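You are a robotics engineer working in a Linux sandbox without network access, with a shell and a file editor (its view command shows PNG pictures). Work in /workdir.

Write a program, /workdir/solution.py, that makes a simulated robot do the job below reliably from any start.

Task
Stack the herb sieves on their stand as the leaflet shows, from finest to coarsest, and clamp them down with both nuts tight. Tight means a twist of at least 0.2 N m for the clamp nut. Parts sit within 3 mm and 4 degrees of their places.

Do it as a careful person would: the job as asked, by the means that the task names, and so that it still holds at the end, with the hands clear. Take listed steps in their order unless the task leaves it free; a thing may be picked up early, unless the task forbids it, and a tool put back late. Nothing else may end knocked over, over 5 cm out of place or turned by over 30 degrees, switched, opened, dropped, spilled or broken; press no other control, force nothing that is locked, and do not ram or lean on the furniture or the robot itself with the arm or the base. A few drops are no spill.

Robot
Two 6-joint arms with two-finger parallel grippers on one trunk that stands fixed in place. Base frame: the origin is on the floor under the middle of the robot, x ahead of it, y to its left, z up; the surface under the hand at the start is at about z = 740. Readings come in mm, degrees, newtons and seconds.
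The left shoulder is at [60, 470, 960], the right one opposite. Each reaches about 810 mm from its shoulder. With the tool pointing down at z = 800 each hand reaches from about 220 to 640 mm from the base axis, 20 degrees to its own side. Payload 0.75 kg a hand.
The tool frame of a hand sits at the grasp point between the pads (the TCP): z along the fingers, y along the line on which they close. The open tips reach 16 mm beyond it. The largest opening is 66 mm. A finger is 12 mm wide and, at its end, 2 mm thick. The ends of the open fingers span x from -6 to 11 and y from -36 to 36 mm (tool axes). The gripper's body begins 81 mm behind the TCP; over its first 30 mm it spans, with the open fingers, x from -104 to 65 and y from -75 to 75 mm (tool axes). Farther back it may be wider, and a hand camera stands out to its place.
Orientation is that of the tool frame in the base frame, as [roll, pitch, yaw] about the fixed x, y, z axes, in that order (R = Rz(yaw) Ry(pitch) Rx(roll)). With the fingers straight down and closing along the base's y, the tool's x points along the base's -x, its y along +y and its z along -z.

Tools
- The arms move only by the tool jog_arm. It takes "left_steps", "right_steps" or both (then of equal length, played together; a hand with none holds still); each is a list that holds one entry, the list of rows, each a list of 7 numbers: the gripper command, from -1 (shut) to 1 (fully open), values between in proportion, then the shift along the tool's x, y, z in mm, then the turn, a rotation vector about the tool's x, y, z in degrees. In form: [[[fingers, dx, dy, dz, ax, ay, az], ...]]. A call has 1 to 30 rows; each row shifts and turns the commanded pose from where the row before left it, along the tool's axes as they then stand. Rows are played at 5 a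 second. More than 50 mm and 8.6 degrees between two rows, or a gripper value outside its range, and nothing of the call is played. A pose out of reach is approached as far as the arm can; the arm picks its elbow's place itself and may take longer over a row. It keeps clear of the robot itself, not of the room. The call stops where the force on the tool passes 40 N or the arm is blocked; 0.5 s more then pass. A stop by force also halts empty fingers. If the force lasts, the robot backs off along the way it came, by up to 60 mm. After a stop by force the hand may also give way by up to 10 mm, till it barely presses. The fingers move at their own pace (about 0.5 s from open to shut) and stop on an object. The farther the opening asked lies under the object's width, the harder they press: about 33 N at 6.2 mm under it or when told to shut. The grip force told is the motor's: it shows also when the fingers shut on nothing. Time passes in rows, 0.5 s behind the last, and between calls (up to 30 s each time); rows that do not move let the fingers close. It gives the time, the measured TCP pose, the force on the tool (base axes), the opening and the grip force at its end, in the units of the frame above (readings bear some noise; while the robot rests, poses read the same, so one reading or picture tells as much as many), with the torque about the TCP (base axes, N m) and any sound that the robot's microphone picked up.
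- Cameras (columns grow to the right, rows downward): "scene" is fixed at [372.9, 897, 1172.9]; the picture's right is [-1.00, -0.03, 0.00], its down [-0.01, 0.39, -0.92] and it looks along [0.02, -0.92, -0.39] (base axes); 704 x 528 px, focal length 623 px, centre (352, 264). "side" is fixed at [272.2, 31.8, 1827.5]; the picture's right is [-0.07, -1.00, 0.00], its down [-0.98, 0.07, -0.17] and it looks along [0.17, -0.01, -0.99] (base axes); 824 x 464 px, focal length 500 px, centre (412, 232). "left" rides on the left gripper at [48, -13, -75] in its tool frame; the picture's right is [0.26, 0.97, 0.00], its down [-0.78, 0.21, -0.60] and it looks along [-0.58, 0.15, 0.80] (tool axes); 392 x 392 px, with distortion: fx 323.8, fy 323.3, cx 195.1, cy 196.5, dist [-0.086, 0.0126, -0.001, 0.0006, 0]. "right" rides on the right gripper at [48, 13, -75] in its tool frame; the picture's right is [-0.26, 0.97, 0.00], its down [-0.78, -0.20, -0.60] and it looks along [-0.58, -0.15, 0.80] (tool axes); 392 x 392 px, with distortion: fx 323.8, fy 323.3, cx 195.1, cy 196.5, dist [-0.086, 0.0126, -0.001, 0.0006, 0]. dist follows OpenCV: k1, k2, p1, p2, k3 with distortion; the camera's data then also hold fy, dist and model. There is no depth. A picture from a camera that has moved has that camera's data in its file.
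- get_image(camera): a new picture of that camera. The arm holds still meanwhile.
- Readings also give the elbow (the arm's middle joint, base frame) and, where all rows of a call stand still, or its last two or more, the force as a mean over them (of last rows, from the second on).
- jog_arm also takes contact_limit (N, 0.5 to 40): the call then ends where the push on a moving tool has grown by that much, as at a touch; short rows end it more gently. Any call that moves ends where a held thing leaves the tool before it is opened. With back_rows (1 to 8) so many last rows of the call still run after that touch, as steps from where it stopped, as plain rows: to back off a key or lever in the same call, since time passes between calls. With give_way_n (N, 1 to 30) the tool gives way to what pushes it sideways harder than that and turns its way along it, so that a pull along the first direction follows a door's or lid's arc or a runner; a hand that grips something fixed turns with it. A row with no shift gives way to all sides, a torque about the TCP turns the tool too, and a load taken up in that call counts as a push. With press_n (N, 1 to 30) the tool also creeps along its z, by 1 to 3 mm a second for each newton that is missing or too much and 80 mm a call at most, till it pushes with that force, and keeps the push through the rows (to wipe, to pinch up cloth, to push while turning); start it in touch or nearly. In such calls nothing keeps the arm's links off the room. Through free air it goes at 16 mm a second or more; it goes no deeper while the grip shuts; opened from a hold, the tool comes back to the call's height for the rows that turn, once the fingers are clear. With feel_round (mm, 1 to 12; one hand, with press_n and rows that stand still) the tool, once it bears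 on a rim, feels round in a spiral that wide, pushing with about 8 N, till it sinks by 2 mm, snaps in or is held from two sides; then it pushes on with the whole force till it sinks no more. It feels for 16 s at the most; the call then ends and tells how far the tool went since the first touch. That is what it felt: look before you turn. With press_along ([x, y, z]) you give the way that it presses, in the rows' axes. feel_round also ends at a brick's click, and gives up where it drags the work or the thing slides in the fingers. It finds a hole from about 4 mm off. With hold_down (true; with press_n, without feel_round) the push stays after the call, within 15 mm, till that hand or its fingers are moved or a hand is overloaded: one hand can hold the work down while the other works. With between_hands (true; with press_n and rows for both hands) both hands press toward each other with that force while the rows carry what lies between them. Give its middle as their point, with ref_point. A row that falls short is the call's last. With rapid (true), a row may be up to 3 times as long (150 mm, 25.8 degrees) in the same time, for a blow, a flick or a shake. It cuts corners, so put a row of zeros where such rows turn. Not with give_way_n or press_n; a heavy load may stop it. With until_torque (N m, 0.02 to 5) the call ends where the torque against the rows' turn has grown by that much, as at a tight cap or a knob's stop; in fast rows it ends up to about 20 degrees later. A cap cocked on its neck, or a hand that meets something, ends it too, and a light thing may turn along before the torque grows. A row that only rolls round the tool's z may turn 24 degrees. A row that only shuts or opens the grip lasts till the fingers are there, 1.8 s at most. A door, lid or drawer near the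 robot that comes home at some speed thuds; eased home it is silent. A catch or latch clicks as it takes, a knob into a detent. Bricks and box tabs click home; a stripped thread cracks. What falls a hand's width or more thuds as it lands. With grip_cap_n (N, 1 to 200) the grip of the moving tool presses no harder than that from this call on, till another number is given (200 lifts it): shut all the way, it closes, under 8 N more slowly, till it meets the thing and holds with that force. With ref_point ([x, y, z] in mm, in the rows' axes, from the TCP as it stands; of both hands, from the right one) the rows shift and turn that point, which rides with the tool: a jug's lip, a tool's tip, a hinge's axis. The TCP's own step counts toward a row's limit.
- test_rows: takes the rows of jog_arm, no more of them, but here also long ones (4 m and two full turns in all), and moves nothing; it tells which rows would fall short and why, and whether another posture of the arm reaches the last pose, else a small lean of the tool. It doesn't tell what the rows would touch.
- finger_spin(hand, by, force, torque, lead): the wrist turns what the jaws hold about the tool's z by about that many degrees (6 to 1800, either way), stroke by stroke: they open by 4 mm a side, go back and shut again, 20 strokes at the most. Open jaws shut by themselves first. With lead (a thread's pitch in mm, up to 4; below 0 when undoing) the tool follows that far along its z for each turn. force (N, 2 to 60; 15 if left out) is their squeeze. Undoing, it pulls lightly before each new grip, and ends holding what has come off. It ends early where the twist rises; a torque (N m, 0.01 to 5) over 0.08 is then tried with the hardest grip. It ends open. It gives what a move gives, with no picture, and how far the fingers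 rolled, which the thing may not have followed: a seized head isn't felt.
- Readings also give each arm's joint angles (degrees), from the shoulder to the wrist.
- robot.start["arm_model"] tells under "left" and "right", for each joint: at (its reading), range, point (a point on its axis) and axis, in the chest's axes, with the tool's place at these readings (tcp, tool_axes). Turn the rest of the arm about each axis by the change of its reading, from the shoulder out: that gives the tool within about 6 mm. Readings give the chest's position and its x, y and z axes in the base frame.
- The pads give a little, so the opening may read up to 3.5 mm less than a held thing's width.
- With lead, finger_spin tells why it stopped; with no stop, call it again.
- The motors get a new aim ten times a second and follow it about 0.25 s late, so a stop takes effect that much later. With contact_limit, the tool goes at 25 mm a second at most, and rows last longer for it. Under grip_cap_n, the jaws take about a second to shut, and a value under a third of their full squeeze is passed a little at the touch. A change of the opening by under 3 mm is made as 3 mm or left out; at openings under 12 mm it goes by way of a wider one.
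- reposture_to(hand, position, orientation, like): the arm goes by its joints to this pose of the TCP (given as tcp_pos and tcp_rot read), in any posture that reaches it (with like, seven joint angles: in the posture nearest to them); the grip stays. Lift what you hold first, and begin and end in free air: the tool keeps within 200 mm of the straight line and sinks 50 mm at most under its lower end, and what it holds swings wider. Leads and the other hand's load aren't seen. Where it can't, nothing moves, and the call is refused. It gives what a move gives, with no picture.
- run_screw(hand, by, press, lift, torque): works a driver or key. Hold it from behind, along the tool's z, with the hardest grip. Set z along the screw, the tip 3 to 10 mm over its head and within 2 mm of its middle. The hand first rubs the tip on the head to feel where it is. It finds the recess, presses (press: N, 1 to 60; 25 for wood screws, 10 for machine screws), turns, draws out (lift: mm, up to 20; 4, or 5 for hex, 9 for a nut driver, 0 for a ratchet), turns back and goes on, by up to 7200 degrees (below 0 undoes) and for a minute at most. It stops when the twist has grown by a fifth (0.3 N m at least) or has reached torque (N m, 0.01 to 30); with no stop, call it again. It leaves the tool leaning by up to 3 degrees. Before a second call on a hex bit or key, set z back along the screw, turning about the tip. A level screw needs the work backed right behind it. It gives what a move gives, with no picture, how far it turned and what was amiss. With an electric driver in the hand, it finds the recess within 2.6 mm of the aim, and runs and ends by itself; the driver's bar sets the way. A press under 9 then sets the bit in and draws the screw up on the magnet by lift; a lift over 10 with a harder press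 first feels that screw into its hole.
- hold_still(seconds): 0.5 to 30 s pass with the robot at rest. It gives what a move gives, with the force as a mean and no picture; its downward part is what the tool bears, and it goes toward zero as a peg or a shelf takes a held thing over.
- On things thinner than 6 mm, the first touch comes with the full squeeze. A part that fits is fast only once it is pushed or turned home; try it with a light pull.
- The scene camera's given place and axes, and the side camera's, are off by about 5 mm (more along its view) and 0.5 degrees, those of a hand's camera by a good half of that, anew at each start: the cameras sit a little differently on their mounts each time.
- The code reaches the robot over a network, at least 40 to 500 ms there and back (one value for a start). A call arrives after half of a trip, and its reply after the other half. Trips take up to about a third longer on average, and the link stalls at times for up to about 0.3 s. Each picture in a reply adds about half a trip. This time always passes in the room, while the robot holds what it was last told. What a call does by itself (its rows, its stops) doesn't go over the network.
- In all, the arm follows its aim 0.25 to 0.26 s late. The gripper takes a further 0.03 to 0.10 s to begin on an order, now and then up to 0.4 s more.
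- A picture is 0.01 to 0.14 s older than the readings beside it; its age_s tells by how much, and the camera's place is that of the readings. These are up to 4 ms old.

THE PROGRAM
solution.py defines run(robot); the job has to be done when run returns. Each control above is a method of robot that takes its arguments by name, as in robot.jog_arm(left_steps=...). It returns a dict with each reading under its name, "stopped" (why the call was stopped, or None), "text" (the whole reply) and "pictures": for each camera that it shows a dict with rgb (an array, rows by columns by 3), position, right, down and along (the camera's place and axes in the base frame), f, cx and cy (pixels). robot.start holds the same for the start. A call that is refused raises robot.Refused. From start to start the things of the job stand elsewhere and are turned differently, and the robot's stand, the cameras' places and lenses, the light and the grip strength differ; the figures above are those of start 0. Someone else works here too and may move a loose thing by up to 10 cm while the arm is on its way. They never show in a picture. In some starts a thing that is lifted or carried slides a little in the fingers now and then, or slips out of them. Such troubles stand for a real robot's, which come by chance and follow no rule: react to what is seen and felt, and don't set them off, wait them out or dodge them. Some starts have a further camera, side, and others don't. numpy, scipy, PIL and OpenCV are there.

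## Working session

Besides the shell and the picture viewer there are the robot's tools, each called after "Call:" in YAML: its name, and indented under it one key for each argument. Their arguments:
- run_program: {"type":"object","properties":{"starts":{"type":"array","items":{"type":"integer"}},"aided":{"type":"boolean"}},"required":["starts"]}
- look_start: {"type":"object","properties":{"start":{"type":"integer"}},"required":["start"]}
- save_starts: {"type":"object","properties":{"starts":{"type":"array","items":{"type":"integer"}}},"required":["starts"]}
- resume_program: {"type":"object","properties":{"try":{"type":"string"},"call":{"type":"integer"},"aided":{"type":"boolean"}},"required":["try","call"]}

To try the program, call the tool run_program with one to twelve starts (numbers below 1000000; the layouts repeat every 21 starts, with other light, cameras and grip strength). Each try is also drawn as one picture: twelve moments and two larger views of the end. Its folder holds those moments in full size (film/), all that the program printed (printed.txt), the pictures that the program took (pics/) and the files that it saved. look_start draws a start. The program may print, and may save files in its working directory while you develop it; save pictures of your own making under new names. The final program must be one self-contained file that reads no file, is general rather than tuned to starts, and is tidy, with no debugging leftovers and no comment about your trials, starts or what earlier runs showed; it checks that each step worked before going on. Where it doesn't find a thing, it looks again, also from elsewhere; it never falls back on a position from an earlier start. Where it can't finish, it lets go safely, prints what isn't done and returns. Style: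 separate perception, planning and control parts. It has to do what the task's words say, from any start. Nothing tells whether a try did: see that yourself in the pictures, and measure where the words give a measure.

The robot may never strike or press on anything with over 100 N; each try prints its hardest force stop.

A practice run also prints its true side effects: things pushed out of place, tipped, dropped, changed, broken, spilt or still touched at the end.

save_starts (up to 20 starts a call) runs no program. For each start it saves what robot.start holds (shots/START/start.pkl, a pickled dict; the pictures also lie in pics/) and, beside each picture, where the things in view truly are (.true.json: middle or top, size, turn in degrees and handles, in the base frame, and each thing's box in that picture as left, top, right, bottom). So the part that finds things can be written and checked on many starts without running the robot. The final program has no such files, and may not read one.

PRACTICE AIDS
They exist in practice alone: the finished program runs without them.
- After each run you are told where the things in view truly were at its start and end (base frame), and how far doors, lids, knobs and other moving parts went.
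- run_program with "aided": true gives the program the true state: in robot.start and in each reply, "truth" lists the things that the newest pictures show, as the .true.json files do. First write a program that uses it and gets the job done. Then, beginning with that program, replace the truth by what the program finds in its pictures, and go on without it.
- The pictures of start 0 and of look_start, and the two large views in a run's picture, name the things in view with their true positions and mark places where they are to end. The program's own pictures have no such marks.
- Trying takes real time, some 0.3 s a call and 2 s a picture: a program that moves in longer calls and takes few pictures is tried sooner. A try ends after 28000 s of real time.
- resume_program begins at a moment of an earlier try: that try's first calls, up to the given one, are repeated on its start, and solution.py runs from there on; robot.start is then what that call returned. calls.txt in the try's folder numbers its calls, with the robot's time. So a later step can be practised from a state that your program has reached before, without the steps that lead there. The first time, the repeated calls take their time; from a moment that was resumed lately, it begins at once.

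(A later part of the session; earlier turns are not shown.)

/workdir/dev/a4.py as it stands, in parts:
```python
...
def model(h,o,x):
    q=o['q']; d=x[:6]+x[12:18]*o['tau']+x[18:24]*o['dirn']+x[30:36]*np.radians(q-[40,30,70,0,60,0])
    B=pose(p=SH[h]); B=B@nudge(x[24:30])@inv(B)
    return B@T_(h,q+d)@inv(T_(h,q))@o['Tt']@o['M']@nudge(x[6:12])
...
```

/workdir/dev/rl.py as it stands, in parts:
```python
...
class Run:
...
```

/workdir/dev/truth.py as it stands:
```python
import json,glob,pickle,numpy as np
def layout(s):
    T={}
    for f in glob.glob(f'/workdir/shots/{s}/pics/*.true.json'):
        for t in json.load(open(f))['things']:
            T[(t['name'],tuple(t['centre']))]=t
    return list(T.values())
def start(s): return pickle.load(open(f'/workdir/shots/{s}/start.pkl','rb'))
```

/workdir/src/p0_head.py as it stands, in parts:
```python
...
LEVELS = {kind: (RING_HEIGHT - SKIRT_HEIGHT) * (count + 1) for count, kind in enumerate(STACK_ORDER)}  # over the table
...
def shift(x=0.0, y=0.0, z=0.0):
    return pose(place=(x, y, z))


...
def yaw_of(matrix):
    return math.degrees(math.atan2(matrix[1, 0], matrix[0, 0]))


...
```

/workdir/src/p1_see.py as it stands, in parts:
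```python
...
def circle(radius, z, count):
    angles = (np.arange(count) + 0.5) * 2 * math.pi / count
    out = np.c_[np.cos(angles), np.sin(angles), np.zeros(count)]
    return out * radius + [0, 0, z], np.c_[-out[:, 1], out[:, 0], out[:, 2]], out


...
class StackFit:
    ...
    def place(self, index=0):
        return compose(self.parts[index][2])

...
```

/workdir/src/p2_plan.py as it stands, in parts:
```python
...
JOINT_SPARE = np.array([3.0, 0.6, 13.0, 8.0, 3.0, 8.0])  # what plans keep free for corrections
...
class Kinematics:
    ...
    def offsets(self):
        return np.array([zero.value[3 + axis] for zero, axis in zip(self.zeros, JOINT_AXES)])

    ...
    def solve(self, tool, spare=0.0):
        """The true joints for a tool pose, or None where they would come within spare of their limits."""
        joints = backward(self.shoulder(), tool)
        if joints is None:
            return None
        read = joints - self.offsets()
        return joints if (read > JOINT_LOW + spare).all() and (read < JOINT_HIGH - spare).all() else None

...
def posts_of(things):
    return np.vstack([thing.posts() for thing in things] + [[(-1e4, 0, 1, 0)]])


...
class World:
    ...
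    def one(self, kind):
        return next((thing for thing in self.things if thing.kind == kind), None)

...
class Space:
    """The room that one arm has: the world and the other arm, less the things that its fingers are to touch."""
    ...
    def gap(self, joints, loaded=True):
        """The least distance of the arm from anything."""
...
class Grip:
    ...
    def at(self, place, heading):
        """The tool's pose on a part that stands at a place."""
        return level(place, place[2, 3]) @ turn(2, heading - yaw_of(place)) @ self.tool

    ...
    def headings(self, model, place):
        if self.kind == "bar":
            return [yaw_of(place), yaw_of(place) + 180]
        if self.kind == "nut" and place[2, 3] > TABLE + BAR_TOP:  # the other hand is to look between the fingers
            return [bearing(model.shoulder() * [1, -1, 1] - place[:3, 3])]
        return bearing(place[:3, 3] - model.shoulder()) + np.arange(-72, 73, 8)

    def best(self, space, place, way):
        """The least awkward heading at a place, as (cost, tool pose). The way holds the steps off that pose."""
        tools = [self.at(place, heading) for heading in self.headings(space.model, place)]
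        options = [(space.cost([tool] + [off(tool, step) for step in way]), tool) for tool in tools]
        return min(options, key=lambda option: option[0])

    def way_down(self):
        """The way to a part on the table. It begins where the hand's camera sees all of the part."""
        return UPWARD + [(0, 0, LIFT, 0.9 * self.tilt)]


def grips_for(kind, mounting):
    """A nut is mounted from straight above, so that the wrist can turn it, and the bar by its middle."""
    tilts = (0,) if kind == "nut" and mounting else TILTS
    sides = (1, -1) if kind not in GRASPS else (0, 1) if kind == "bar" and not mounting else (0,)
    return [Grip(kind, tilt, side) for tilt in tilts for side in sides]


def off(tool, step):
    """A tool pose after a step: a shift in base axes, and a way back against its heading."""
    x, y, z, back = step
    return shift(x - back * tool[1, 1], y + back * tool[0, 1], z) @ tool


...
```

```bash
cd /workdir; sed -n 330,660p src/p1_see.py
```

```text
    def match(self, width):
        """Pairs each point of the outline with the likeliest edge near it."""
        pixels, exact, quality, contrast = self.probe(width)
        best = np.arange(len(pixels)), (quality * np.sqrt(contrast) * np.exp(-0.5 * (exact / width) ** 2)).argmax(1)
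        good = quality[best] > 0.15
        self.edges = (pixels + self.normals * exact[best][:, None])[good]
        self.points, self.normals, self.weights = self.points[good], self.normals[good], quality[best][good]

    def misfit(self, relative, moved=0.0):
        return ((self.view.project(transform(relative, self.points + moved)) - self.edges) * self.normals).sum(1)

    def hits(self):
        return int((np.abs(self.misfit(self.in_camera())) < 1.2).sum()) if len(self.points) else 0

    def linearised(self, slacks):
        """The points' misfits, and how they change with each part of these slacks, counted in spreads."""
        relative = self.in_camera()
        misfit = self.misfit(relative)
        slope = np.array([self.misfit(relative, step) - misfit for step in np.eye(3) * 0.01]).T * 100
        levers, to_thing = np.zeros((6, 6 * len(slacks))), inverse(compose(self.chain))
        for sign, chain in ((1, self.chain), (-1, self.view.chain)):
            frame = to_thing
            for link in chain:
                frame = frame @ matrix_of(link)
                if isinstance(link, Slack) and link in slacks:
                    axes, lever = frame[:3, :3], np.zeros((6, 6))
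                    lever[:3, :3], lever[3:, 3:], lever[:3, 3:] = axes, axes, np.radians(np.cross(frame[:3, 3], axes.T).T)
                    levers[:, 6 * slacks.index(link):][:, :6] += sign * lever * link.spread
        return misfit, np.c_[slope, np.radians(np.cross(self.points, slope))] @ levers

    def trust(self):
        """The weight of one point. Neighbours err alike, so an outline counts for at most 40 points of 0.5 px."""
        return min(1.0, 40 / max(len(self.points), 1)) / 0.5 ** 2


def in_spreads(slacks):
    return np.concatenate([slack.value / np.maximum(slack.spread, 1e-9) for slack in slacks])


def move_slacks(slacks, step):
    for slack, part in zip(slacks, step.reshape(-1, 6)):
        slack.value = slack.value + slack.spread * part


def adjust(sightings, slacks, scales):
    """Sets the slacks so that the outlines meet the edges matched to them. One robust step for each scale (px)."""
    for scale in scales:
        normal, pull = np.eye(6 * len(slacks)), in_spreads(slacks)
        for sighting in sightings:
            if len(sighting.points):
                misfit, jacobian = sighting.linearised(slacks)
                weights = sighting.trust() * sighting.weights / (1 + (misfit / scale) ** 2) ** 2
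                normal += jacobian.T @ (jacobian * weights[:, None])
                pull += jacobian.T @ (weights * misfit)
        move_slacks(slacks, -np.linalg.solve(normal, pull))


def seek(sightings, slacks, width, scatter=1.0, trials=300):
    """Tries many settings of the slacks, so as not to settle on the wrong one of several like edges."""
    jacobians, nearest, qualities, trusts = [], [], [], []
    for sighting in sightings:
        _, exact, quality, contrast = sighting.probe(width)
        if sighting.expected:
            quality = quality * ramp(contrast, -0.15, 0.25)
            distance = np.abs(np.arange(-width, width + 0.1, 0.5)[:, None] - exact[:, None])
            best = (quality[:, None] / (1 + distance ** 2)).argmax(2)
            jacobians.append(sighting.linearised(slacks)[1])
            nearest.append(np.take_along_axis(exact, best, 1))
            qualities.append(np.take_along_axis(quality, best, 1))
            trusts.append(np.full(sighting.expected, sighting.trust()))
    if not jacobians:
        return
    jacobian, nearest, quality, trust = (np.concatenate(arrays) for arrays in (jacobians, nearest, qualities, trusts))
    start = in_spreads(slacks)
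    steps = np.random.default_rng(0).normal(size=(trials, len(start))) * np.linspace(0, 1.5 * scatter, trials)[:, None]
    solver = np.linalg.inv(0.5 * jacobian.T @ (jacobian * trust[:, None]) + np.eye(len(start)))
    for scale in np.geomspace(width / 3, 0.9, 16):
        offsets = steps @ jacobian.T
        cells = np.arange(len(trust)), np.clip(np.round(2 * (offsets + width)).astype(int), 0, nearest.shape[1] - 1)
        misfit = nearest[cells] - offsets
        weights = trust * quality[cells] / (1 + (misfit / scale) ** 2) ** 2
        steps += ((weights * misfit) @ jacobian - start - steps) @ solver
    move_slacks(slacks, steps[(0.5 * weights.sum(1) - 0.5 * ((start + steps) ** 2).sum(1)).argmax()])


def fit(sightings, slacks, widths=(6, 3, 2)):
    """Matches and adjusts in turn, with ever narrower searches."""
    for width in widths:
        for sighting in sightings:
            sighting.match(width)
        adjust(sightings, slacks, [width, max(0.7, width * 0.4)])


def home_in(sightings, slacks, width):
    """Finds the best of all nearby fits."""
    seek(sightings, slacks, width)
    seek(sightings, slacks, 5, scatter=0.3)
    fit(sightings, slacks, (2, 2))


def home_in_from(starts, sightings, slack):
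    """Homes in from one start after another, till a fit is convincing, and keeps the best."""
    fits = []
    for start in starts:
        slack.value = np.array(start, float)
        home_in(sightings, [slack], 20)
        fits.append((sum(s.hits() for s in sightings) - in_spreads([slack]) @ in_spreads([slack]), slack.value))
        if shown_well(*sightings, share=0.7):
            break
    slack.value = max(fits, key=lambda found: found[0])[1]
    fit(sightings, [slack], (2,))


def shown_well(*sightings, share=0.45, least=25):
    return sum(s.hits() for s in sightings) >= max(least, share * sum(s.expected for s in sightings))


PLAY = {"ring": (1.2, 1.2, 0.2, 0.15, 0.15, 0), "bar": (0.7, 0.7, 0.7, 1, 1, 0.7), "nut": (0.3, 0.3, 0.5, 0.5, 0.5, 0)}  # in the seats


class StackFit:
    """The stand and the parts in their seats on it, and maybe one loose part, fitted to some views at once."""

    def __init__(self, views, place, seats):
        self.views, self.stand = views, [place, Slack(3, 3, 0.7, 0.15, 0.15, 1.5)]
        self.slacks = [self.stand[1]] + [view.hand[-2] for view in views]
        self.parts = [(kind, NESTED[kind], self.stand + [seat, Slack(*PLAY.get(kind, PLAY["ring"]))]) for kind, seat in seats]
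        self.sightings, self.loose = [], []

    def layers(self, view):
        """Sightings of the parts and then of the stand, each less what hides it."""
        eye, stand = compose(view.chain), self.stand
        layers = [(compose(chain)[2, 3] + (kind in CLAMP) * (1000 + BAR_TOP), shape, chain) for kind, shape, chain in self.parts]
        for rod in (stand + [shift(x=offset)] for offset in (ROD_OFFSET, -ROD_OFFSET)):
            in_front = apart(compose(rod), eye) < apart(compose(stand), eye)
            layers += [(1000 + TABLE + ROD_TOP, THREAD, rod), (1000 + TABLE if in_front else 2, SHAFT, rod)]
        layers += [(1, [SEAT], stand), (0, [PLATE], stand)]
        sightings = {}
        for index, (_, shape, chain) in sorted(enumerate(layers), key=lambda layer: -layer[1][0]):
            sightings[index] = Sighting(view, shape, chain)
            view = view.behind(sightings[index].corners())
        return [sightings[index] for index in range(len(layers))]

    def find(self, loose=None, slack=None, starts=()):
        """Does the fit and tells whether everything showed well. The loose part (kind, shape, chain) becomes the first."""
        slacks = self.slacks + [chain[-1] for _, _, chain in self.parts]
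        if loose:
            self.parts.insert(0, loose)
            slacks.append(slack)
        seek([sighting for view in self.views for sighting in self.layers(view)[bool(loose):]], self.slacks, 12)
        if loose:
            home_in_from(starts, [self.layers(view)[0] for view in self.views], slack)
        layers = [self.layers(view) for view in self.views]
        self.sightings, self.loose = sum(layers, []), [own[0] for own in layers if loose]
        fit(self.sightings, slacks, (4, 2, 2))
        return shown_well(*self.sightings, least=80) and (not loose or shown_well(*self.loose))

    def place(self, index=0):
        return compose(self.parts[index][2])

    def on_stand(self, index=0):
        """A part's pose in the stand's frame."""
        return inverse(compose(self.stand)) @ self.place(index)


# ---------------------------------------------------------------------------------------------
# Perception: finding the things
# ---------------------------------------------------------------------------------------------

BLOBS = {  # the colour class that gives a thing away, and the height and width of that patch
    **{colour: (colour, 16.0, 2 * RING_RADIUS) for colour in SIEVES},
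    "pan": ("grey", RING_HEIGHT, 2 * RING_RADIUS), "lid": ("grey", LID_TOP, 2 * RING_RADIUS),
    "nut": ("grey", NUT_HEIGHT, 2 * NUT_RADIUS), "bar": ("dark", BAR_TOP - 5, BAR_LENGTH * 0.8),
    "stand": ("dark", SEAT_TOP - 4, 2 * SEAT_RADIUS), "plate": ("grey", PLATE_TOP, PLATE_LENGTH)}
OBLONG = ("bar", "stand")


def seeds(view, kind):
    """Rough poses on the table of the patches that could be this kind of thing."""
    colour, height, width = BLOBS[kind]
    mask = ((view.map(colour) > 0.5) & (view.hidden < 0.5)).astype(np.uint8)
    stats = cv2.connectedComponentsWithStats(cv2.morphologyEx(mask, cv2.MORPH_CLOSE, np.ones((3, 3))))[2][1:]
    for left, top, columns, rows, area in stats:
        place = view.on_level([[left + columns / 2, top + rows / 2]], TABLE + height)[0]
        distance = np.linalg.norm(place - compose(view.chain)[:3, 3])
        size = width * view.focal[0] / distance
        if distance < 800 and 0.45 < max(columns, rows) / size < 1.9 and area > 0.04 * size ** 2:
            yield standing(place[0], place[1])


def slide_to_colours(view, shape, guess, reach, scales=(1.0,), yaws=(0.0,)):
    """The pose near a guess at which the outline best encloses its colours. Reach is in mm."""
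    camera = compose(view.chain)
    middle = transform(inverse(camera), guess[:3, 3])
    reach = min(reach * view.focal[0] / max(middle[2], 30.0), 90.0)
    band = max(1.5, reach / 10)
    moves = np.stack(np.meshgrid(*[np.linspace(-reach, reach, 15)] * 2), -1).reshape(-1, 2)
    best_score, best = -1.0, guess
    for yaw, scale in itertools.product(yaws, scales):
        trial = guess @ turn(2, yaw)
        trial[:3, 3] = transform(camera, middle / scale)
        score = np.zeros(len(moves))
        for _, pixels, normals, colour in Sighting(view, shape, [trial]).outline():
            if colour and len(pixels):
                probes, out = moves[:, None] + pixels[::2], band * normals[::2]
                member = view.map(colour)
                score += (sample(member, probes - out) * (1 - sample(member, probes + out)) * view.shows(probes)).sum(1)
        if score.max() > best_score:
            best_score, best = score.max(), trial
            aside = np.append(moves[score.argmax()] / view.focal * middle[2], 0)
            best[:3, 3] = transform(camera, (middle + aside) / scale)
    return best


def looks_real(sighting, kind):
    """Whether enough of a fitted outline was found, with the table round it and the right inside."""
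    view, pieces = sighting.view, list(sighting.outline())
    whole = sum(len(piece[0]) for piece in pieces)
    if sighting.expected < 0.5 * whole or sighting.hits() < max(14, 0.55 * sighting.expected):
        return False
    _, pixels, normals, _ = pieces[0]
    outside = pixels + normals * max(3.0, 0.08 * np.ptp(pixels, axis=0).max())
    if sample(view.map("wood"), outside)[view.shows(outside)].sum() < 0.2 * len(pixels):
        return False
    if kind in ("pan", "lid"):
        middle = view.pixels(transform(compose(sighting.chain), circle(5.0, KNOB_TOP - 3, 8)[0]))
        return view.shows(middle).all() and (sample(view.map("dark"), middle).mean() > 0.5) == (kind == "lid")
    return True


def sight(view, kind, guess, reach, calibrated=True, any_yaw=False):
    """Fits one thing that stands on the table near a guess. Gives the sighting, or None."""
    yaws = (np.arange(0, 180, 7.5) if any_yaw else (-6, 0, 6)) if kind in OBLONG else (0,)
    found = slide_to_colours(view, SHAPES[kind], guess, reach, (1.0,) if calibrated else (0.87, 1.0, 1.15), yaws)
    if calibrated:
        eye, ray = compose(view.chain)[:3, 3], found[:3, 3] - compose(view.chain)[:3, 3]
        found[:3, 3] = eye + ray * (guess[2, 3] - eye[2]) / min(ray[2], -1.0)
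    loose = (1.0, 0.3, 0.3) if calibrated else (30.0, 4.0, 4.0)
    slack = Slack(25, 25, *loose, 8 * (kind in OBLONG))
    sighting = Sighting(view, SHAPES[kind], [found, slack])
    fit([sighting], [slack], (8, 5, 3, 2))
    return sighting if looks_real(sighting, kind) and abs(slack.value[2]) < 4 * loose[0] else None


def detect(view, kinds, calibrated=True):
    """All sightings of these kinds of things on the table in a view, as (kind, sighting)."""
    found = []
    for kind in kinds:
        for guess in seeds(view, kind):
            sighting = sight(view, kind, guess, 0.35 * BLOBS[kind][2], calibrated, any_yaw=True)
            if sighting and not any(kind == other and apart(place_of(sighting), place_of(seen)) < 15 for other, seen in found):
                found.append((kind, sighting))
    return found


def find_stack(view, seats):
    """The pose of the stand, wherever a view shows it with these parts in their seats, or None."""
    for guess in seeds(view, "plate"):
        for reach, yaws in ((70, np.arange(0, 180, 7.5)), (15, (-4, -2, 0, 2, 4))):
            guess = standing(*view.on_level(view.pixels(transform(guess, (0, 0, PLATE_TOP))), TABLE + PLATE_TOP)[0, :2], yaw=yaw_of(guess))
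            guess = slide_to_colours(view, [PLATE], guess, reach, yaws=yaws)
        seen = StackFit([view], level(guess), seats)
        if seen.find():
            return compose(seen.stand)
    return None


def place_of(sighting):
    return compose(sighting.chain)


def apart(a, b):
    return math.hypot(a[0, 3] - b[0, 3], a[1, 3] - b[1, 3])


def level(matrix, z=TABLE):
    return standing(matrix[0, 3], matrix[1, 3], z, yaw_of(matrix))


def agreeing(sightings, radius):
    """Groups sightings by place, the best supported group first."""
    groups = []
    while sightings:
        near = [[b for b in sightings if apart(place_of(a), place_of(b)) < radius] for a in sightings]
        groups.append(sorted(max(near, key=lambda group: sum(s.hits() for s in group)), key=Sighting.hits, reverse=True))
        sightings = [s for s in sightings if s not in groups[-1]]
    return groups


def sight_fingers(views):
    """Finds a hand's fingers against the wood in its own views. That tells how its camera sits."""
    views = sorted(views, key=lambda view: -view.map("wood")[view.size[1] // 4:].sum())[:5]
    steady = copy.copy(views[0])
    steady.linear, steady.hidden = np.median([view.linear for view in views], axis=0), 0 * steady.hidden
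    steady.maps = {"finger": 1 - np.max([view.map("wood") * ramp(view.light, -0.7, -0.4) for view in views], axis=0)}
    slack = Slack(0.4, 0.4, 0.8, 0.3, 0.3, 0.3)
    sighting = Sighting(steady, finger_shape(steady.opening), steady.hand + [slack])
    fit([sighting], [steady.chain[-2], slack], (28, 20, 12, 6, 3, 2))
    return sighting


def calibrate(views, slacks, fixed, kinds, calibrated):
    """Fits the arms' slacks and the things' places to all views, and to the fixed sightings, at once.

    Gives the kind, pose and sightings of each thing found.
    """
    seen = [pair for view in views for pair in detect(view, kinds, calibrated)]
    things, slacks = [], slacks + [view.hand[-2] for view in views]
    for kind in kinds:
        groups = agreeing([s for k, s in seen if k == kind], 20 if calibrated else 150)
        for group in groups[:2 if kind == "nut" else 1]:
            chain = [level(place_of(group[0])), Slack(300, 300, 0, 0, 0, 30 * (kind in OBLONG))]
            for sighting in group:
                turned_by = yaw_of(place_of(sighting)) - yaw_of(chain[0])
                sighting.points = transform(turn(2, turned_by - wrap(turned_by, 180) * (kind in OBLONG)), sighting.points)
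                sighting.chain = chain
            things.append((kind, chain, group))
            slacks.append(chain[1])
    sightings = fixed + [sighting for _, _, group in things for sighting in group]
    adjust(sightings, slacks, (4, 2) if calibrated else (200, 60, 20, 8, 4, 2))
    fit(sightings, slacks, (3, 2))
    return [(kind, compose(chain), group) for kind, chain, group in things]
```

```bash
cd /workdir; cat dev/wrap.py dev/rl.py dev/off.py dev/build.sh dev/resume.sh dev/dry.py dev/ed.py dev/mont.py; nproc; free -g
```

```text
# ======================= development wrapper =======================
import sys as _sys, pickle as _pickle, traceback as _traceback, time as _time
class _Log:
    def __init__(s, robot): s.r=robot; s.start=robot.start; s.log=[('start',{},robot.start)]; s.Refused=robot.Refused; s.truth=None
    def __getattr__(s,n):
        if n.startswith('__'): raise AttributeError(n)
        f=getattr(s.r,n)
        def g(**k):
            o=f(**k); s.log.append((n,k,o))
            if 'truth' in o and n=='get_image': s.truth=o['truth']
            return o
        return g
_run=run
def run(robot):
    global ROBOT
    np.set_printoptions(precision=1, suppress=True, linewidth=200)
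    ROBOT=_Log(robot); t=_time.process_time()
    try: _run(ROBOT)
    except Exception: print(_traceback.format_exc()[-(200 if isinstance(_sys.exc_info()[1],Failure) else 900):])
    finally:
        _pickle.dump(ROBOT.log,open('log.pkl','wb'))
        print('calls',len(ROBOT.log)-1,'pics',sum(n=='get_image' for n,_,_ in ROBOT.log),'cpu',round(_time.process_time()-t))
_NAME={'pan':'catch pan','lid':'sieve lid','bar':'clamp bar','nut':'clamp nut','stand':'sieve stand',**{c:c+' sieve' for c in SIEVES}}
_MID={'pan':13,'lid':13.5,'bar':15.5,'nut':9,'stand':107,**{c:13 for c in SIEVES}}
def _true(kind,place):
    c=transform(place,[0,0,_MID[kind]]); T=[t for t in ROBOT.truth or [] if t['name']==_NAME[kind]]
    if not T: return None,None
    t=min(T,key=lambda t:np.linalg.norm(c-t['centre'])); return c-t['centre'],t
def report(tag,kind,sightings,place,kind2=None,place2=None):
    e,t=_true(kind,place); line=f'  {tag} {kind} '+' '.join(f'{s.hits()}/{s.expected}' for s in sightings[:1])+f' all {sum(s.hits() for s in sightings)}/{sum(s.expected for s in sightings)}'
    if kind2:
        e2,t2=_true(kind2,place2); line+=f' rel {place[:3,3]-place2[:3,3]} lean {lean_of(inverse(place2)@place):.1f}'
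        if t and t2: line+=f' | err {e-e2} tilt {t["tilt"]}'
    elif t: line+=f' | err {e} at {t["centre"]} tilt {t["tilt"]}'
    open('report.txt','a').write(f'{len(ROBOT.log)-1}'+line+'\n'); views=list({id(s.view.rgb):s.view for s in sightings}.values()); ims=[]
    for v in views:
        im=cv2.resize(v.rgb[...,::-1],None,fx=2,fy=2,interpolation=cv2.INTER_CUBIC)
        dot=lambda u,c:cv2.circle(im,tuple(int(x) for x in np.clip((u+.5)*2-.5,-1e4,1e4)*16),14,c,-1,cv2.LINE_AA,4)
        for s in sightings:
            if s.view.rgb is v.rgb:
                for _,uv,_,_ in s.outline():
                    for u in uv[s.view.shows(uv)] if len(uv) else []: dot(u,(255,255,0))
                for u in (s.edges if len(s.points) else []): dot(u,(255,0,255))
        ims.append(im)
    cv2.imwrite(f'r{len(ROBOT.log)-1:04d}_{tag}_{kind}.jpg',np.hstack(ims),[cv2.IMWRITE_JPEG_QUALITY,80])
def _plain(o):
    if isinstance(o,np.ndarray): return {'__a':o.tolist()}
    return o
class _P(_pickle.Pickler):
    def persistent_id(s,o):
        if o is ROBOT: return 'robot'
        if isinstance(o,type) and globals().get(o.__name__) is o: return 'c:'+o.__name__
class _U(_pickle.Unpickler):
    def persistent_load(s,i): return ROBOT if i=='robot' else globals()[i[2:]]
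def checkpoint(job):
    import io,zlib
    b=io.BytesIO(); _P(b,2).dump(job); open(f'cp{len(ROBOT.log)-1:04d}.bin','wb').write(zlib.compress(b.getvalue()))
    note('cp')
def note(*a):
    open('report.txt','a').write(f'{len(ROBOT.log)-1} # '+' '.join(map(str,a))+'\n')
    if a[0].strip()=='!': print(len(ROBOT.log)-1,*a)
def begin(robot):
    import io,zlib,base64
    if 'RESUME' in globals():
        return _U(io.BytesIO(zlib.decompress(base64.b64decode(RESUME[min(RESUME,key=lambda t:math.dist(t,robot.start['left_tcp_pos'] if 'left_tcp_pos' in robot.start else list(robot.start['pictures'].values())[0]['position']))])))).load()
    job=Job(robot); job.done=0
    return job
"""Loads a logged run with the calibration of its first checkpoint."""
from lib import *
import lib,io,zlib
NAME={'pan':'catch pan','lid':'sieve lid','bar':'clamp bar','nut':'clamp nut','stand':'sieve stand',**{c:c+' sieve' for c in SIEVES}}
MID={'pan':13,'lid':13.5,'bar':15.5,'nut':9,'stand':107,**{c:13 for c in SIEVES}}
class U(pickle.Unpickler):
    def persistent_load(s,i): return None if i=='robot' else lib.__dict__[i[2:]]
def cp(path): return U(io.BytesIO(zlib.decompress(open(path,'rb').read()))).load()
class Run:
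    def __init__(s,run,base=None):
        s.dir=f'/workdir/runs/{run}'; s.log=pickle.load(open(s.dir+'/log.pkl','rb'))
        s.job=cp(base or sorted(glob.glob(s.dir+'/cp*.bin'))[0])
        s.reports=[(int(f[1:5]),*f[6:-4].split('_')) for f in sorted(os.listdir(s.dir)) if f.endswith('.jpg')]
    def view(s,i):
        n,k,o=s.log[i]; assert n=='get_image'; rd=next(o for _,_,o in s.log[i::-1] if 'left_tcp_pos' in o)
        a=s.job.arms[k['camera']=='right']; a.note(rd); a.play=None; p=o['pictures'][a.name]
        v=s.job.rig.view(a,(p,a.chain(camera_pose(p)@inverse(a.model.mount[1])),a.opening)); v.arm=a; v.truth=o.get('truth',[]); return v
    def true(s,i,kind,near=None):
        for n,k,o in s.log[i::-1]:
            T=[t for t in o.get('truth',[]) if t['name']==NAME[kind]] if n in('get_image','start') else []
            if T: return T[0] if near is None else min(T,key=lambda t:np.linalg.norm(near-t['centre']))
def mid(kind,place): return transform(place,[0,0,MID[kind]])
"""True offsets of the parts from the stand's axis at the checkpoints."""
import sys; sys.path.insert(0,'/workdir/dev')
from rl import *
for run in sys.argv[1:]:
    r=Run(run); cps=[int(f[-8:-4]) for f in sorted(glob.glob(r.dir+'/cp*.bin'))]
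    print(run)
    for name,k in (('stacked',8),('hauled',9),('bar',10),('nuts',12),('run',13),('tight1',14),('tight',15),('end',17)):
        if k<len(cps):
            i=cps[k]; s=r.true(i,'stand')
            d=[np.subtract(r.true(i,k)['centre'],s['centre'])[:2] for k in STACK_ORDER]
            print(' ',name,s['centre'][:2],s['yaw'],' '.join(f'{x:+.0f}{y:+.0f}' for x,y in d),'max %.1f'%max(np.hypot(*v) for v in d))
#!/bin/bash
# build.sh [extra files]: parts + extras + dev wrapper
cd /workdir; ( for f in src/p*.py "$@" dev/wrap.py; do cat $f; echo; done ) > solution.py
#!/bin/bash
# resume.sh RUN:CALL ... [extra files]: build with those checkpoints
cd /workdir; python3 - "$@" <<'P'
import sys,pickle,base64,subprocess
R={}
def key(o): return tuple(o['left_tcp_pos']) if 'left_tcp_pos' in o else tuple(map(float,list(o['pictures'].values())[0]['position']))
for a in sys.argv[1:]:
    if ':' in a:
        run,c=a.split(':'); log=pickle.load(open(f'runs/{run}/log.pkl','rb'))
        R[tuple(next(o for _,_,o in log[int(c)::-1] if 'left_tcp_pos' in o)['left_tcp_pos'])]=base64.b64encode(open(f'runs/{run}/cp{int(c):04d}.bin','rb').read()).decode()
open('/tmp/resume.py','w').write('RESUME='+repr(R)+'\n'); print(list(R))
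subprocess.run(['dev/build.sh','/tmp/resume.py']+[a for a in sys.argv[1:] if ':' not in a])
P
wc -c solution.py
"""Dry run of the job with perception replaced by the truth."""
import sys,os; sys.path.insert(0,'/workdir/dev')
import mock,t4,lib,truth
from lib import *
G=lib.__dict__
def setup(n):
    robot=mock.Mock(n); w,_=t4.true_world(n); job=Job(robot); job.world=w
    for a in job.arms: a.friction.state[:]=[0,.03]; a.wood=np.array([.2,-.4])
    jog=robot.jog_arm; calls=[0,0]
    def j(**k):
        o=jog(**k); calls[0]+=1; calls[1]+=max(len(v[0]) for v in k.values() if isinstance(v,list))
        for a in job.arms:
            if a.asked_opening>0: o[a.name+'_opening']=a.asked_opening
            else: o[a.name+'_opening']=job.held[a][1].width if job.held[a] else job._w
        return o
    robot.jog_arm=j
    take=job.take
    def take2(thing,move): job._w=move.grip.width; take(thing,move); job._w=8
    job.take=take2; job.confirm=lambda a,t:True; job._w=8
    class V:
        def __init__(s,a): s.hand=[a.tool(),Slack(0,0,0,0,0,0),np.eye(4)]
        def behind(s,*a): return s
    job.rig.view=lambda a,t=None:V(a)
    job.in_hand=lambda a:inverse(job.held[a][1].tool)
    def find(s,loose=None,*a):
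        if loose: s.parts.insert(0,loose)
        return True
    StackFit.find=find
    notes=[]; G['report']=G['checkpoint']=lambda *a:None; G['TRIES']=1; G['note']=lambda *a:notes.append(' '.join(map(str,a)))
    for a in job.arms: job.rig.move({a:[a.model.solve(mirrored(a,*SURVEY[-1]))]})
    return job,calls,notes
def go(n,skip):
    job,calls,notes=setup(n); G['begin']=lambda r:job; job.done=1; job.search=lambda t:None; job.give_up=lambda:notes.append('FAIL')
    job.rig.robot.Refused=KeyboardInterrupt
    def roll(arm,angle,*a,**k):
        job._w=25; job.rig.step({arm:[arm.joints()+[0,0,0,0,0,angle]]}); return .4
    job.rig.roll=roll
    rh=job.rods_held
    def rods_held(g): job._w=8; return rh(g)
    job.rods_held=rods_held
    if skip:
        job.done=9
        for k in STACK_ORDER: job.world.one(k).seat=shift(z=LEVELS[k])
        job.world.place_stand(job.world.one('stand').place)
    G['print']=lambda s:s.startswith('Stop') and notes.append('FAIL '+s[:130])
    run(None); print(n,calls,end=' ')
    print('; '.join(x for x in notes if not x.startswith((' ','rods','end')) and (skip or x.startswith(('carry','FAIL')))))
if __name__=='__main__':
    np.set_printoptions(precision=0,legacy='1.25')
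    for n in map(int,sys.argv[2:]): go(n,sys.argv[1]=='end')
def sub(p,a,b):
    p='/workdir/src/'+{0:'p0_head',1:'p1_see',2:'p2_plan',3:'p3_control',4:'p4_job'}[p]+'.py'
    s=open(p).read(); assert s.count(a)==1,(p,a,s.count(a)); open(p,'w').write(s.replace(a,b))
def between(p,a,z,b):
    p='/workdir/src/'+{0:'p0_head',1:'p1_see',2:'p2_plan',3:'p3_control',4:'p4_job'}[p]+'.py'
    s=open(p).read(); assert s.count(a)==1,(p,a,s.count(a)); i=s.index(a); j=s.index(z,i) if z else len(s); open(p,'w').write(s[:i]+b+s[j:])
import sys, cv2, numpy as np
def montage(ims, cols, out, scale=1.0):
    ims=[cv2.imread(i) if isinstance(i,str) else i for i in ims]
    ims=[cv2.resize(i,None,fx=scale,fy=scale,interpolation=cv2.INTER_AREA if scale<1 else cv2.INTER_CUBIC) for i in ims]
    h=max(i.shape[0] for i in ims); w=max(i.shape[1] for i in ims)
    rows=(len(ims)+cols-1)//cols
    M=np.zeros((rows*h,cols*w,3),np.uint8)
    for k,i in enumerate(ims):
        r,c=divmod(k,cols); M[r*h:r*h+i.shape[0],c*w:c*w+i.shape[1]]=i
    cv2.imwrite(out,M)
if __name__=='__main__':
    montage(sys.argv[4:],int(sys.argv[2]),sys.argv[1],float(sys.argv[3]))
2
               total        used        free      shared  buff/cache   available
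Mem:               3           0           2           0           0           3
Swap:              0           0           0
```

View /workdir/start0/pics/000_scene.png

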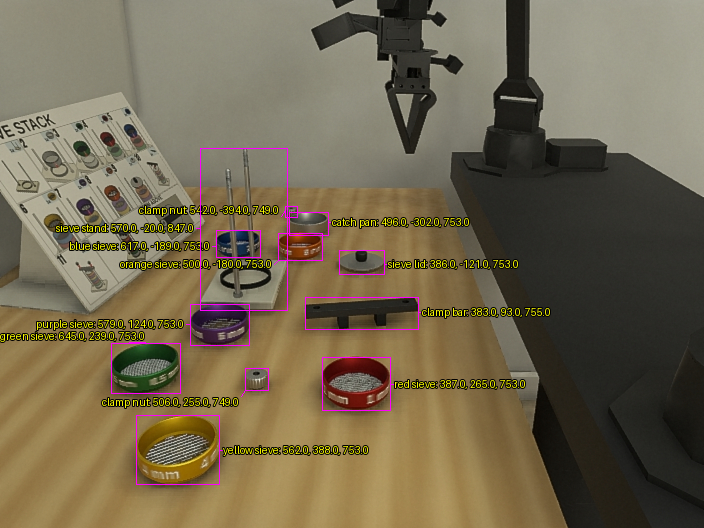

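```bash
cd /workdir; cat dev/lib.py dev/t4.py; ls runs/029_start6 | head -30; cat runs/029_start6/report.txt | head; cat runs/029_start6/printed.txt
```

```text
import glob,pickle,sys,os,json
for _f in sorted(glob.glob('/workdir/src/p*.py')): exec(compile(open(_f).read(),_f,'exec'))
np.set_printoptions(precision=2,suppress=True,linewidth=200)
from mont import montage
def draw(view,sightings,scale=2,edges=False):
    im=cv2.resize(view.rgb[...,::-1],None,fx=scale,fy=scale,interpolation=cv2.INTER_CUBIC)
    dot=lambda u,c:cv2.circle(im,tuple(int(v) for v in np.clip((u+.5)*scale-.5,-1e4,1e4)*16),12,c,-1,cv2.LINE_AA,4)
    for s in sightings:
        if s.view.rgb is not view.rgb: continue
        for P,uv,n,cls in s.outline():
            for u in uv: dot(u,(255,255,0))
        if edges and len(s.points):
            for u in s.edges: dot(u,(255,0,255))
    return im
def rpy(a): return turn(2,a[2])@turn(1,a[1])@turn(0,a[0])
"""Planner check on true layouts."""
from lib import *
import truth,time
NAME={'pan':'catch pan','lid':'sieve lid','bar':'clamp bar','nut':'clamp nut','stand':'sieve stand',**{c:c+' sieve' for c in SIEVES}}
def true_world(n):
    w=World()
    for t in truth.layout(n):
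        for k,v in NAME.items():
            if v==t['name']: w.things.append(Thing(k,standing(*t['centre'][:2],yaw=t['yaw'])))
    sx,sy=w.one('stand').place[:2,3]
    tall=(GRID[...,0]>sx+180)&(abs(GRID[...,1]-sy+150)<200)|(GRID[...,0]>990)
    for x,y,r,_ in posts_of(w.things): tall&=np.hypot(GRID[...,0]-x,GRID[...,1]-y)>r+15
    w.to_edge=ndimage.distance_transform_edt(~(tall|(GRID[...,0]<205)|(abs(GRID[...,1]-sy)>480)))*CELL
    w.to_tall=(ndimage.distance_transform_edt(~tall)-ndimage.distance_transform_edt(tall))*CELL; w.tall_top=TABLE+TALL
    class R: start=truth.start(n)
    return w,Rig(R)
if __name__=='__main__':
  for n in map(int,sys.argv[1:]):
    w,rig=true_world(n); st=w.one('stand'); out=[]; t=time.time()
    for i,k in enumerate(STACK_ORDER):
        th=w.one(k); place=st.place@shift(z=18.2+18*i); onto=[x for x in w.things if x.fitted or x is st]
        way=[(0,0,22),(-55,0,25),(-110,0,30)]
        m=plan_move(w,rig.arms,th,place,way,onto)
        if not m:
            try: r=plan_relay(w,rig.arms,th,place,way,onto); th.place=level(r.drop@inverse(r.grip.tool)); out.append(f'relay{th.place[:2,3].round()}'); m=plan_move(w,rig.arms,th,place,way,onto)
            except Failure: pass
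        out.append(f'{k[:3]}:{m.arm.name[0]}{m.grip.tilt}/{m.cost:.1f}' if m else k+':NONE'); th.place=place; th.fitted=True
    print(n,st.place[:2,3],' '.join(out),round(time.time()-t))
calls.txt
cp0049.bin
film
film.png
log.pkl
pics
printed.txt
report.txt
solution.py
49 # cp
49 #   ! no hand can bring the pan to its place
49 #   ! no hand can bring the pan to its place
49 #   ! no hand can bring the pan to its place
49 #   ! no hand can bring the pan to its place
49 #   ! no hand can bring the pan to its place
49 #   ! no hand can bring the pan to its place
49   ! no hand can bring the pan to its place
49   ! no hand can bring the pan to its place
49   ! no hand can bring the pan to its place
49   ! no hand can bring the pan to its place
49   ! no hand can bring the pan to its place
49   ! no hand can bring the pan to its place
Stopped because no hand can bring the pan to its place. Not done: stack the pan, stack the green sieve, stack the red sieve, stack the blue sieve, stack the yellow sieve, stack the purple sieve, stack the orange sieve, stack the lid, draw the stand near, fit the bar, fit the left nut, fit the right nut, run the left nut down, tighten the right nut, tighten the left nut, put the stand back, check the stack, take the hands away.
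calls 51 pics 26 cpu 121
```

```bash
cd /workdir/dev; cat > d6.py <<'E'
from rl import *
r=Run('029_start6'); j=r.job; w=j.world
for t in w.things: print(t.kind,t.place[:2,3].round(),round(yaw_of(t.place)))
for a in j.arms: print(a.name,a.model.offsets(),a.model.base.value[:3])
im=np.dstack([np.clip(128+w.to_tall*3,0,255),np.clip(w.to_edge*6,0,255),(w.to_tall<0)*255]).astype(np.uint8)
im=cv2.resize(im,None,fx=5,fy=5,interpolation=cv2.INTER_NEAREST)
for x,y,rad,_ in posts_of(w.things)[:-1]: cv2.circle(im,(int((y+905)/2),int((x-145)/2)),int(rad/2),(0,0,0),1)
cv2.imwrite('/workdir/v/m.png',im[::-1,::-1])
pan=w.one('pan'); pan.aim=shift(z=LEVELS['pan'])
for arm in j.arms:
  for g in grips_for('pan',True):
    sp=Space(w,arm.model,None,g.opening,touching=[pan])
    reach=[(h,arm.model.solve(g.at(pan.place,h),JOINT_SPARE) is not None) for h in g.headings(arm.model,pan.place)]
    c,t=g.best(sp,pan.place,g.way_down())
    ok=[h for h,o in reach if o]
    if ok: print(arm.name,g.tilt,g.side,len(ok),round(c,1),[[round(sp.gap(arm.model.solve(tt))) if arm.model.solve(tt,JOINT_SPARE) is not None else None for tt in [g.at(pan.place,h)]+[off(g.at(pan.place,h),s) for s in g.way_down()]] for h in ok[::2]])
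E
python3 d6.py
```

```text
green [492. -23.] 0
red [379. 156.] 0
blue [ 594. -373.] 0
yellow [654.  91.] 0
purple [345. -53.] 0
orange [ 383. -329.] 0
pan [ 670. -130.] 0
lid [ 384. -483.] 0
bar [ 364. -205.] 2
nut [572. -36.] 0
nut [ 307. -149.] 0
stand [ 521. -175.] 90
left [-0.17  0.02 -0.12 -0.83 -1.15 -0.63] [ 3.59 -0.78 -0.8 ]
right [ 0.3  -0.73  0.51 -2.2  -1.54 -1.87] [-3.53  0.77 -4.78]
right 35 1 5 inf [[3, 9, 20, 10], [-20, -17, 2, 5], [-30, -18, 0, 1]]
right 35 -1 5 inf [[4, 4, 12, 3], [-13, -11, 6, -1], [-30, -21, -1, 2]]
right 41 1 7 inf [[-14, -14, -10, -17], [-6, -6, 4, 14], [-38, -37, -13, -24], [-15, -15, -4, -1]]
right 41 -1 7 inf [[-14, -14, -10, -14], [-6, -6, 5, -10], [-38, -37, -13, -22], [-16, -16, -5, 13]]
right 46 1 8 inf [[-19, -19, -18, -19], [-3, -3, 2, 12], [-40, -40, -22, -34], [-18, -18, -12, -7]]
right 46 -1 8 inf [[-33, -33, -33, -29], [4, 4, 4, -4], [-27, -27, -16, -36], [-31, -31, -20, -4]]
right 51 1 6 inf [[-19, -19, -19, -15], [0, 2, 3, 12], [-17, -17, -16, -5]]
right 51 -1 6 inf [[-28, -28, -28, -23], [-26, -26, -23, -28], [-26, -26, -23, -7]]
right 56 1 6 inf [[-17, -17, -17, -10], [-8, 7, 7, 7], [-15, -15, -15, -6]]
right 56 -1 6 inf [[-26, -26, -26, -25], [-24, -23, -23, -35], [-20, -20, -20, -7]]
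```

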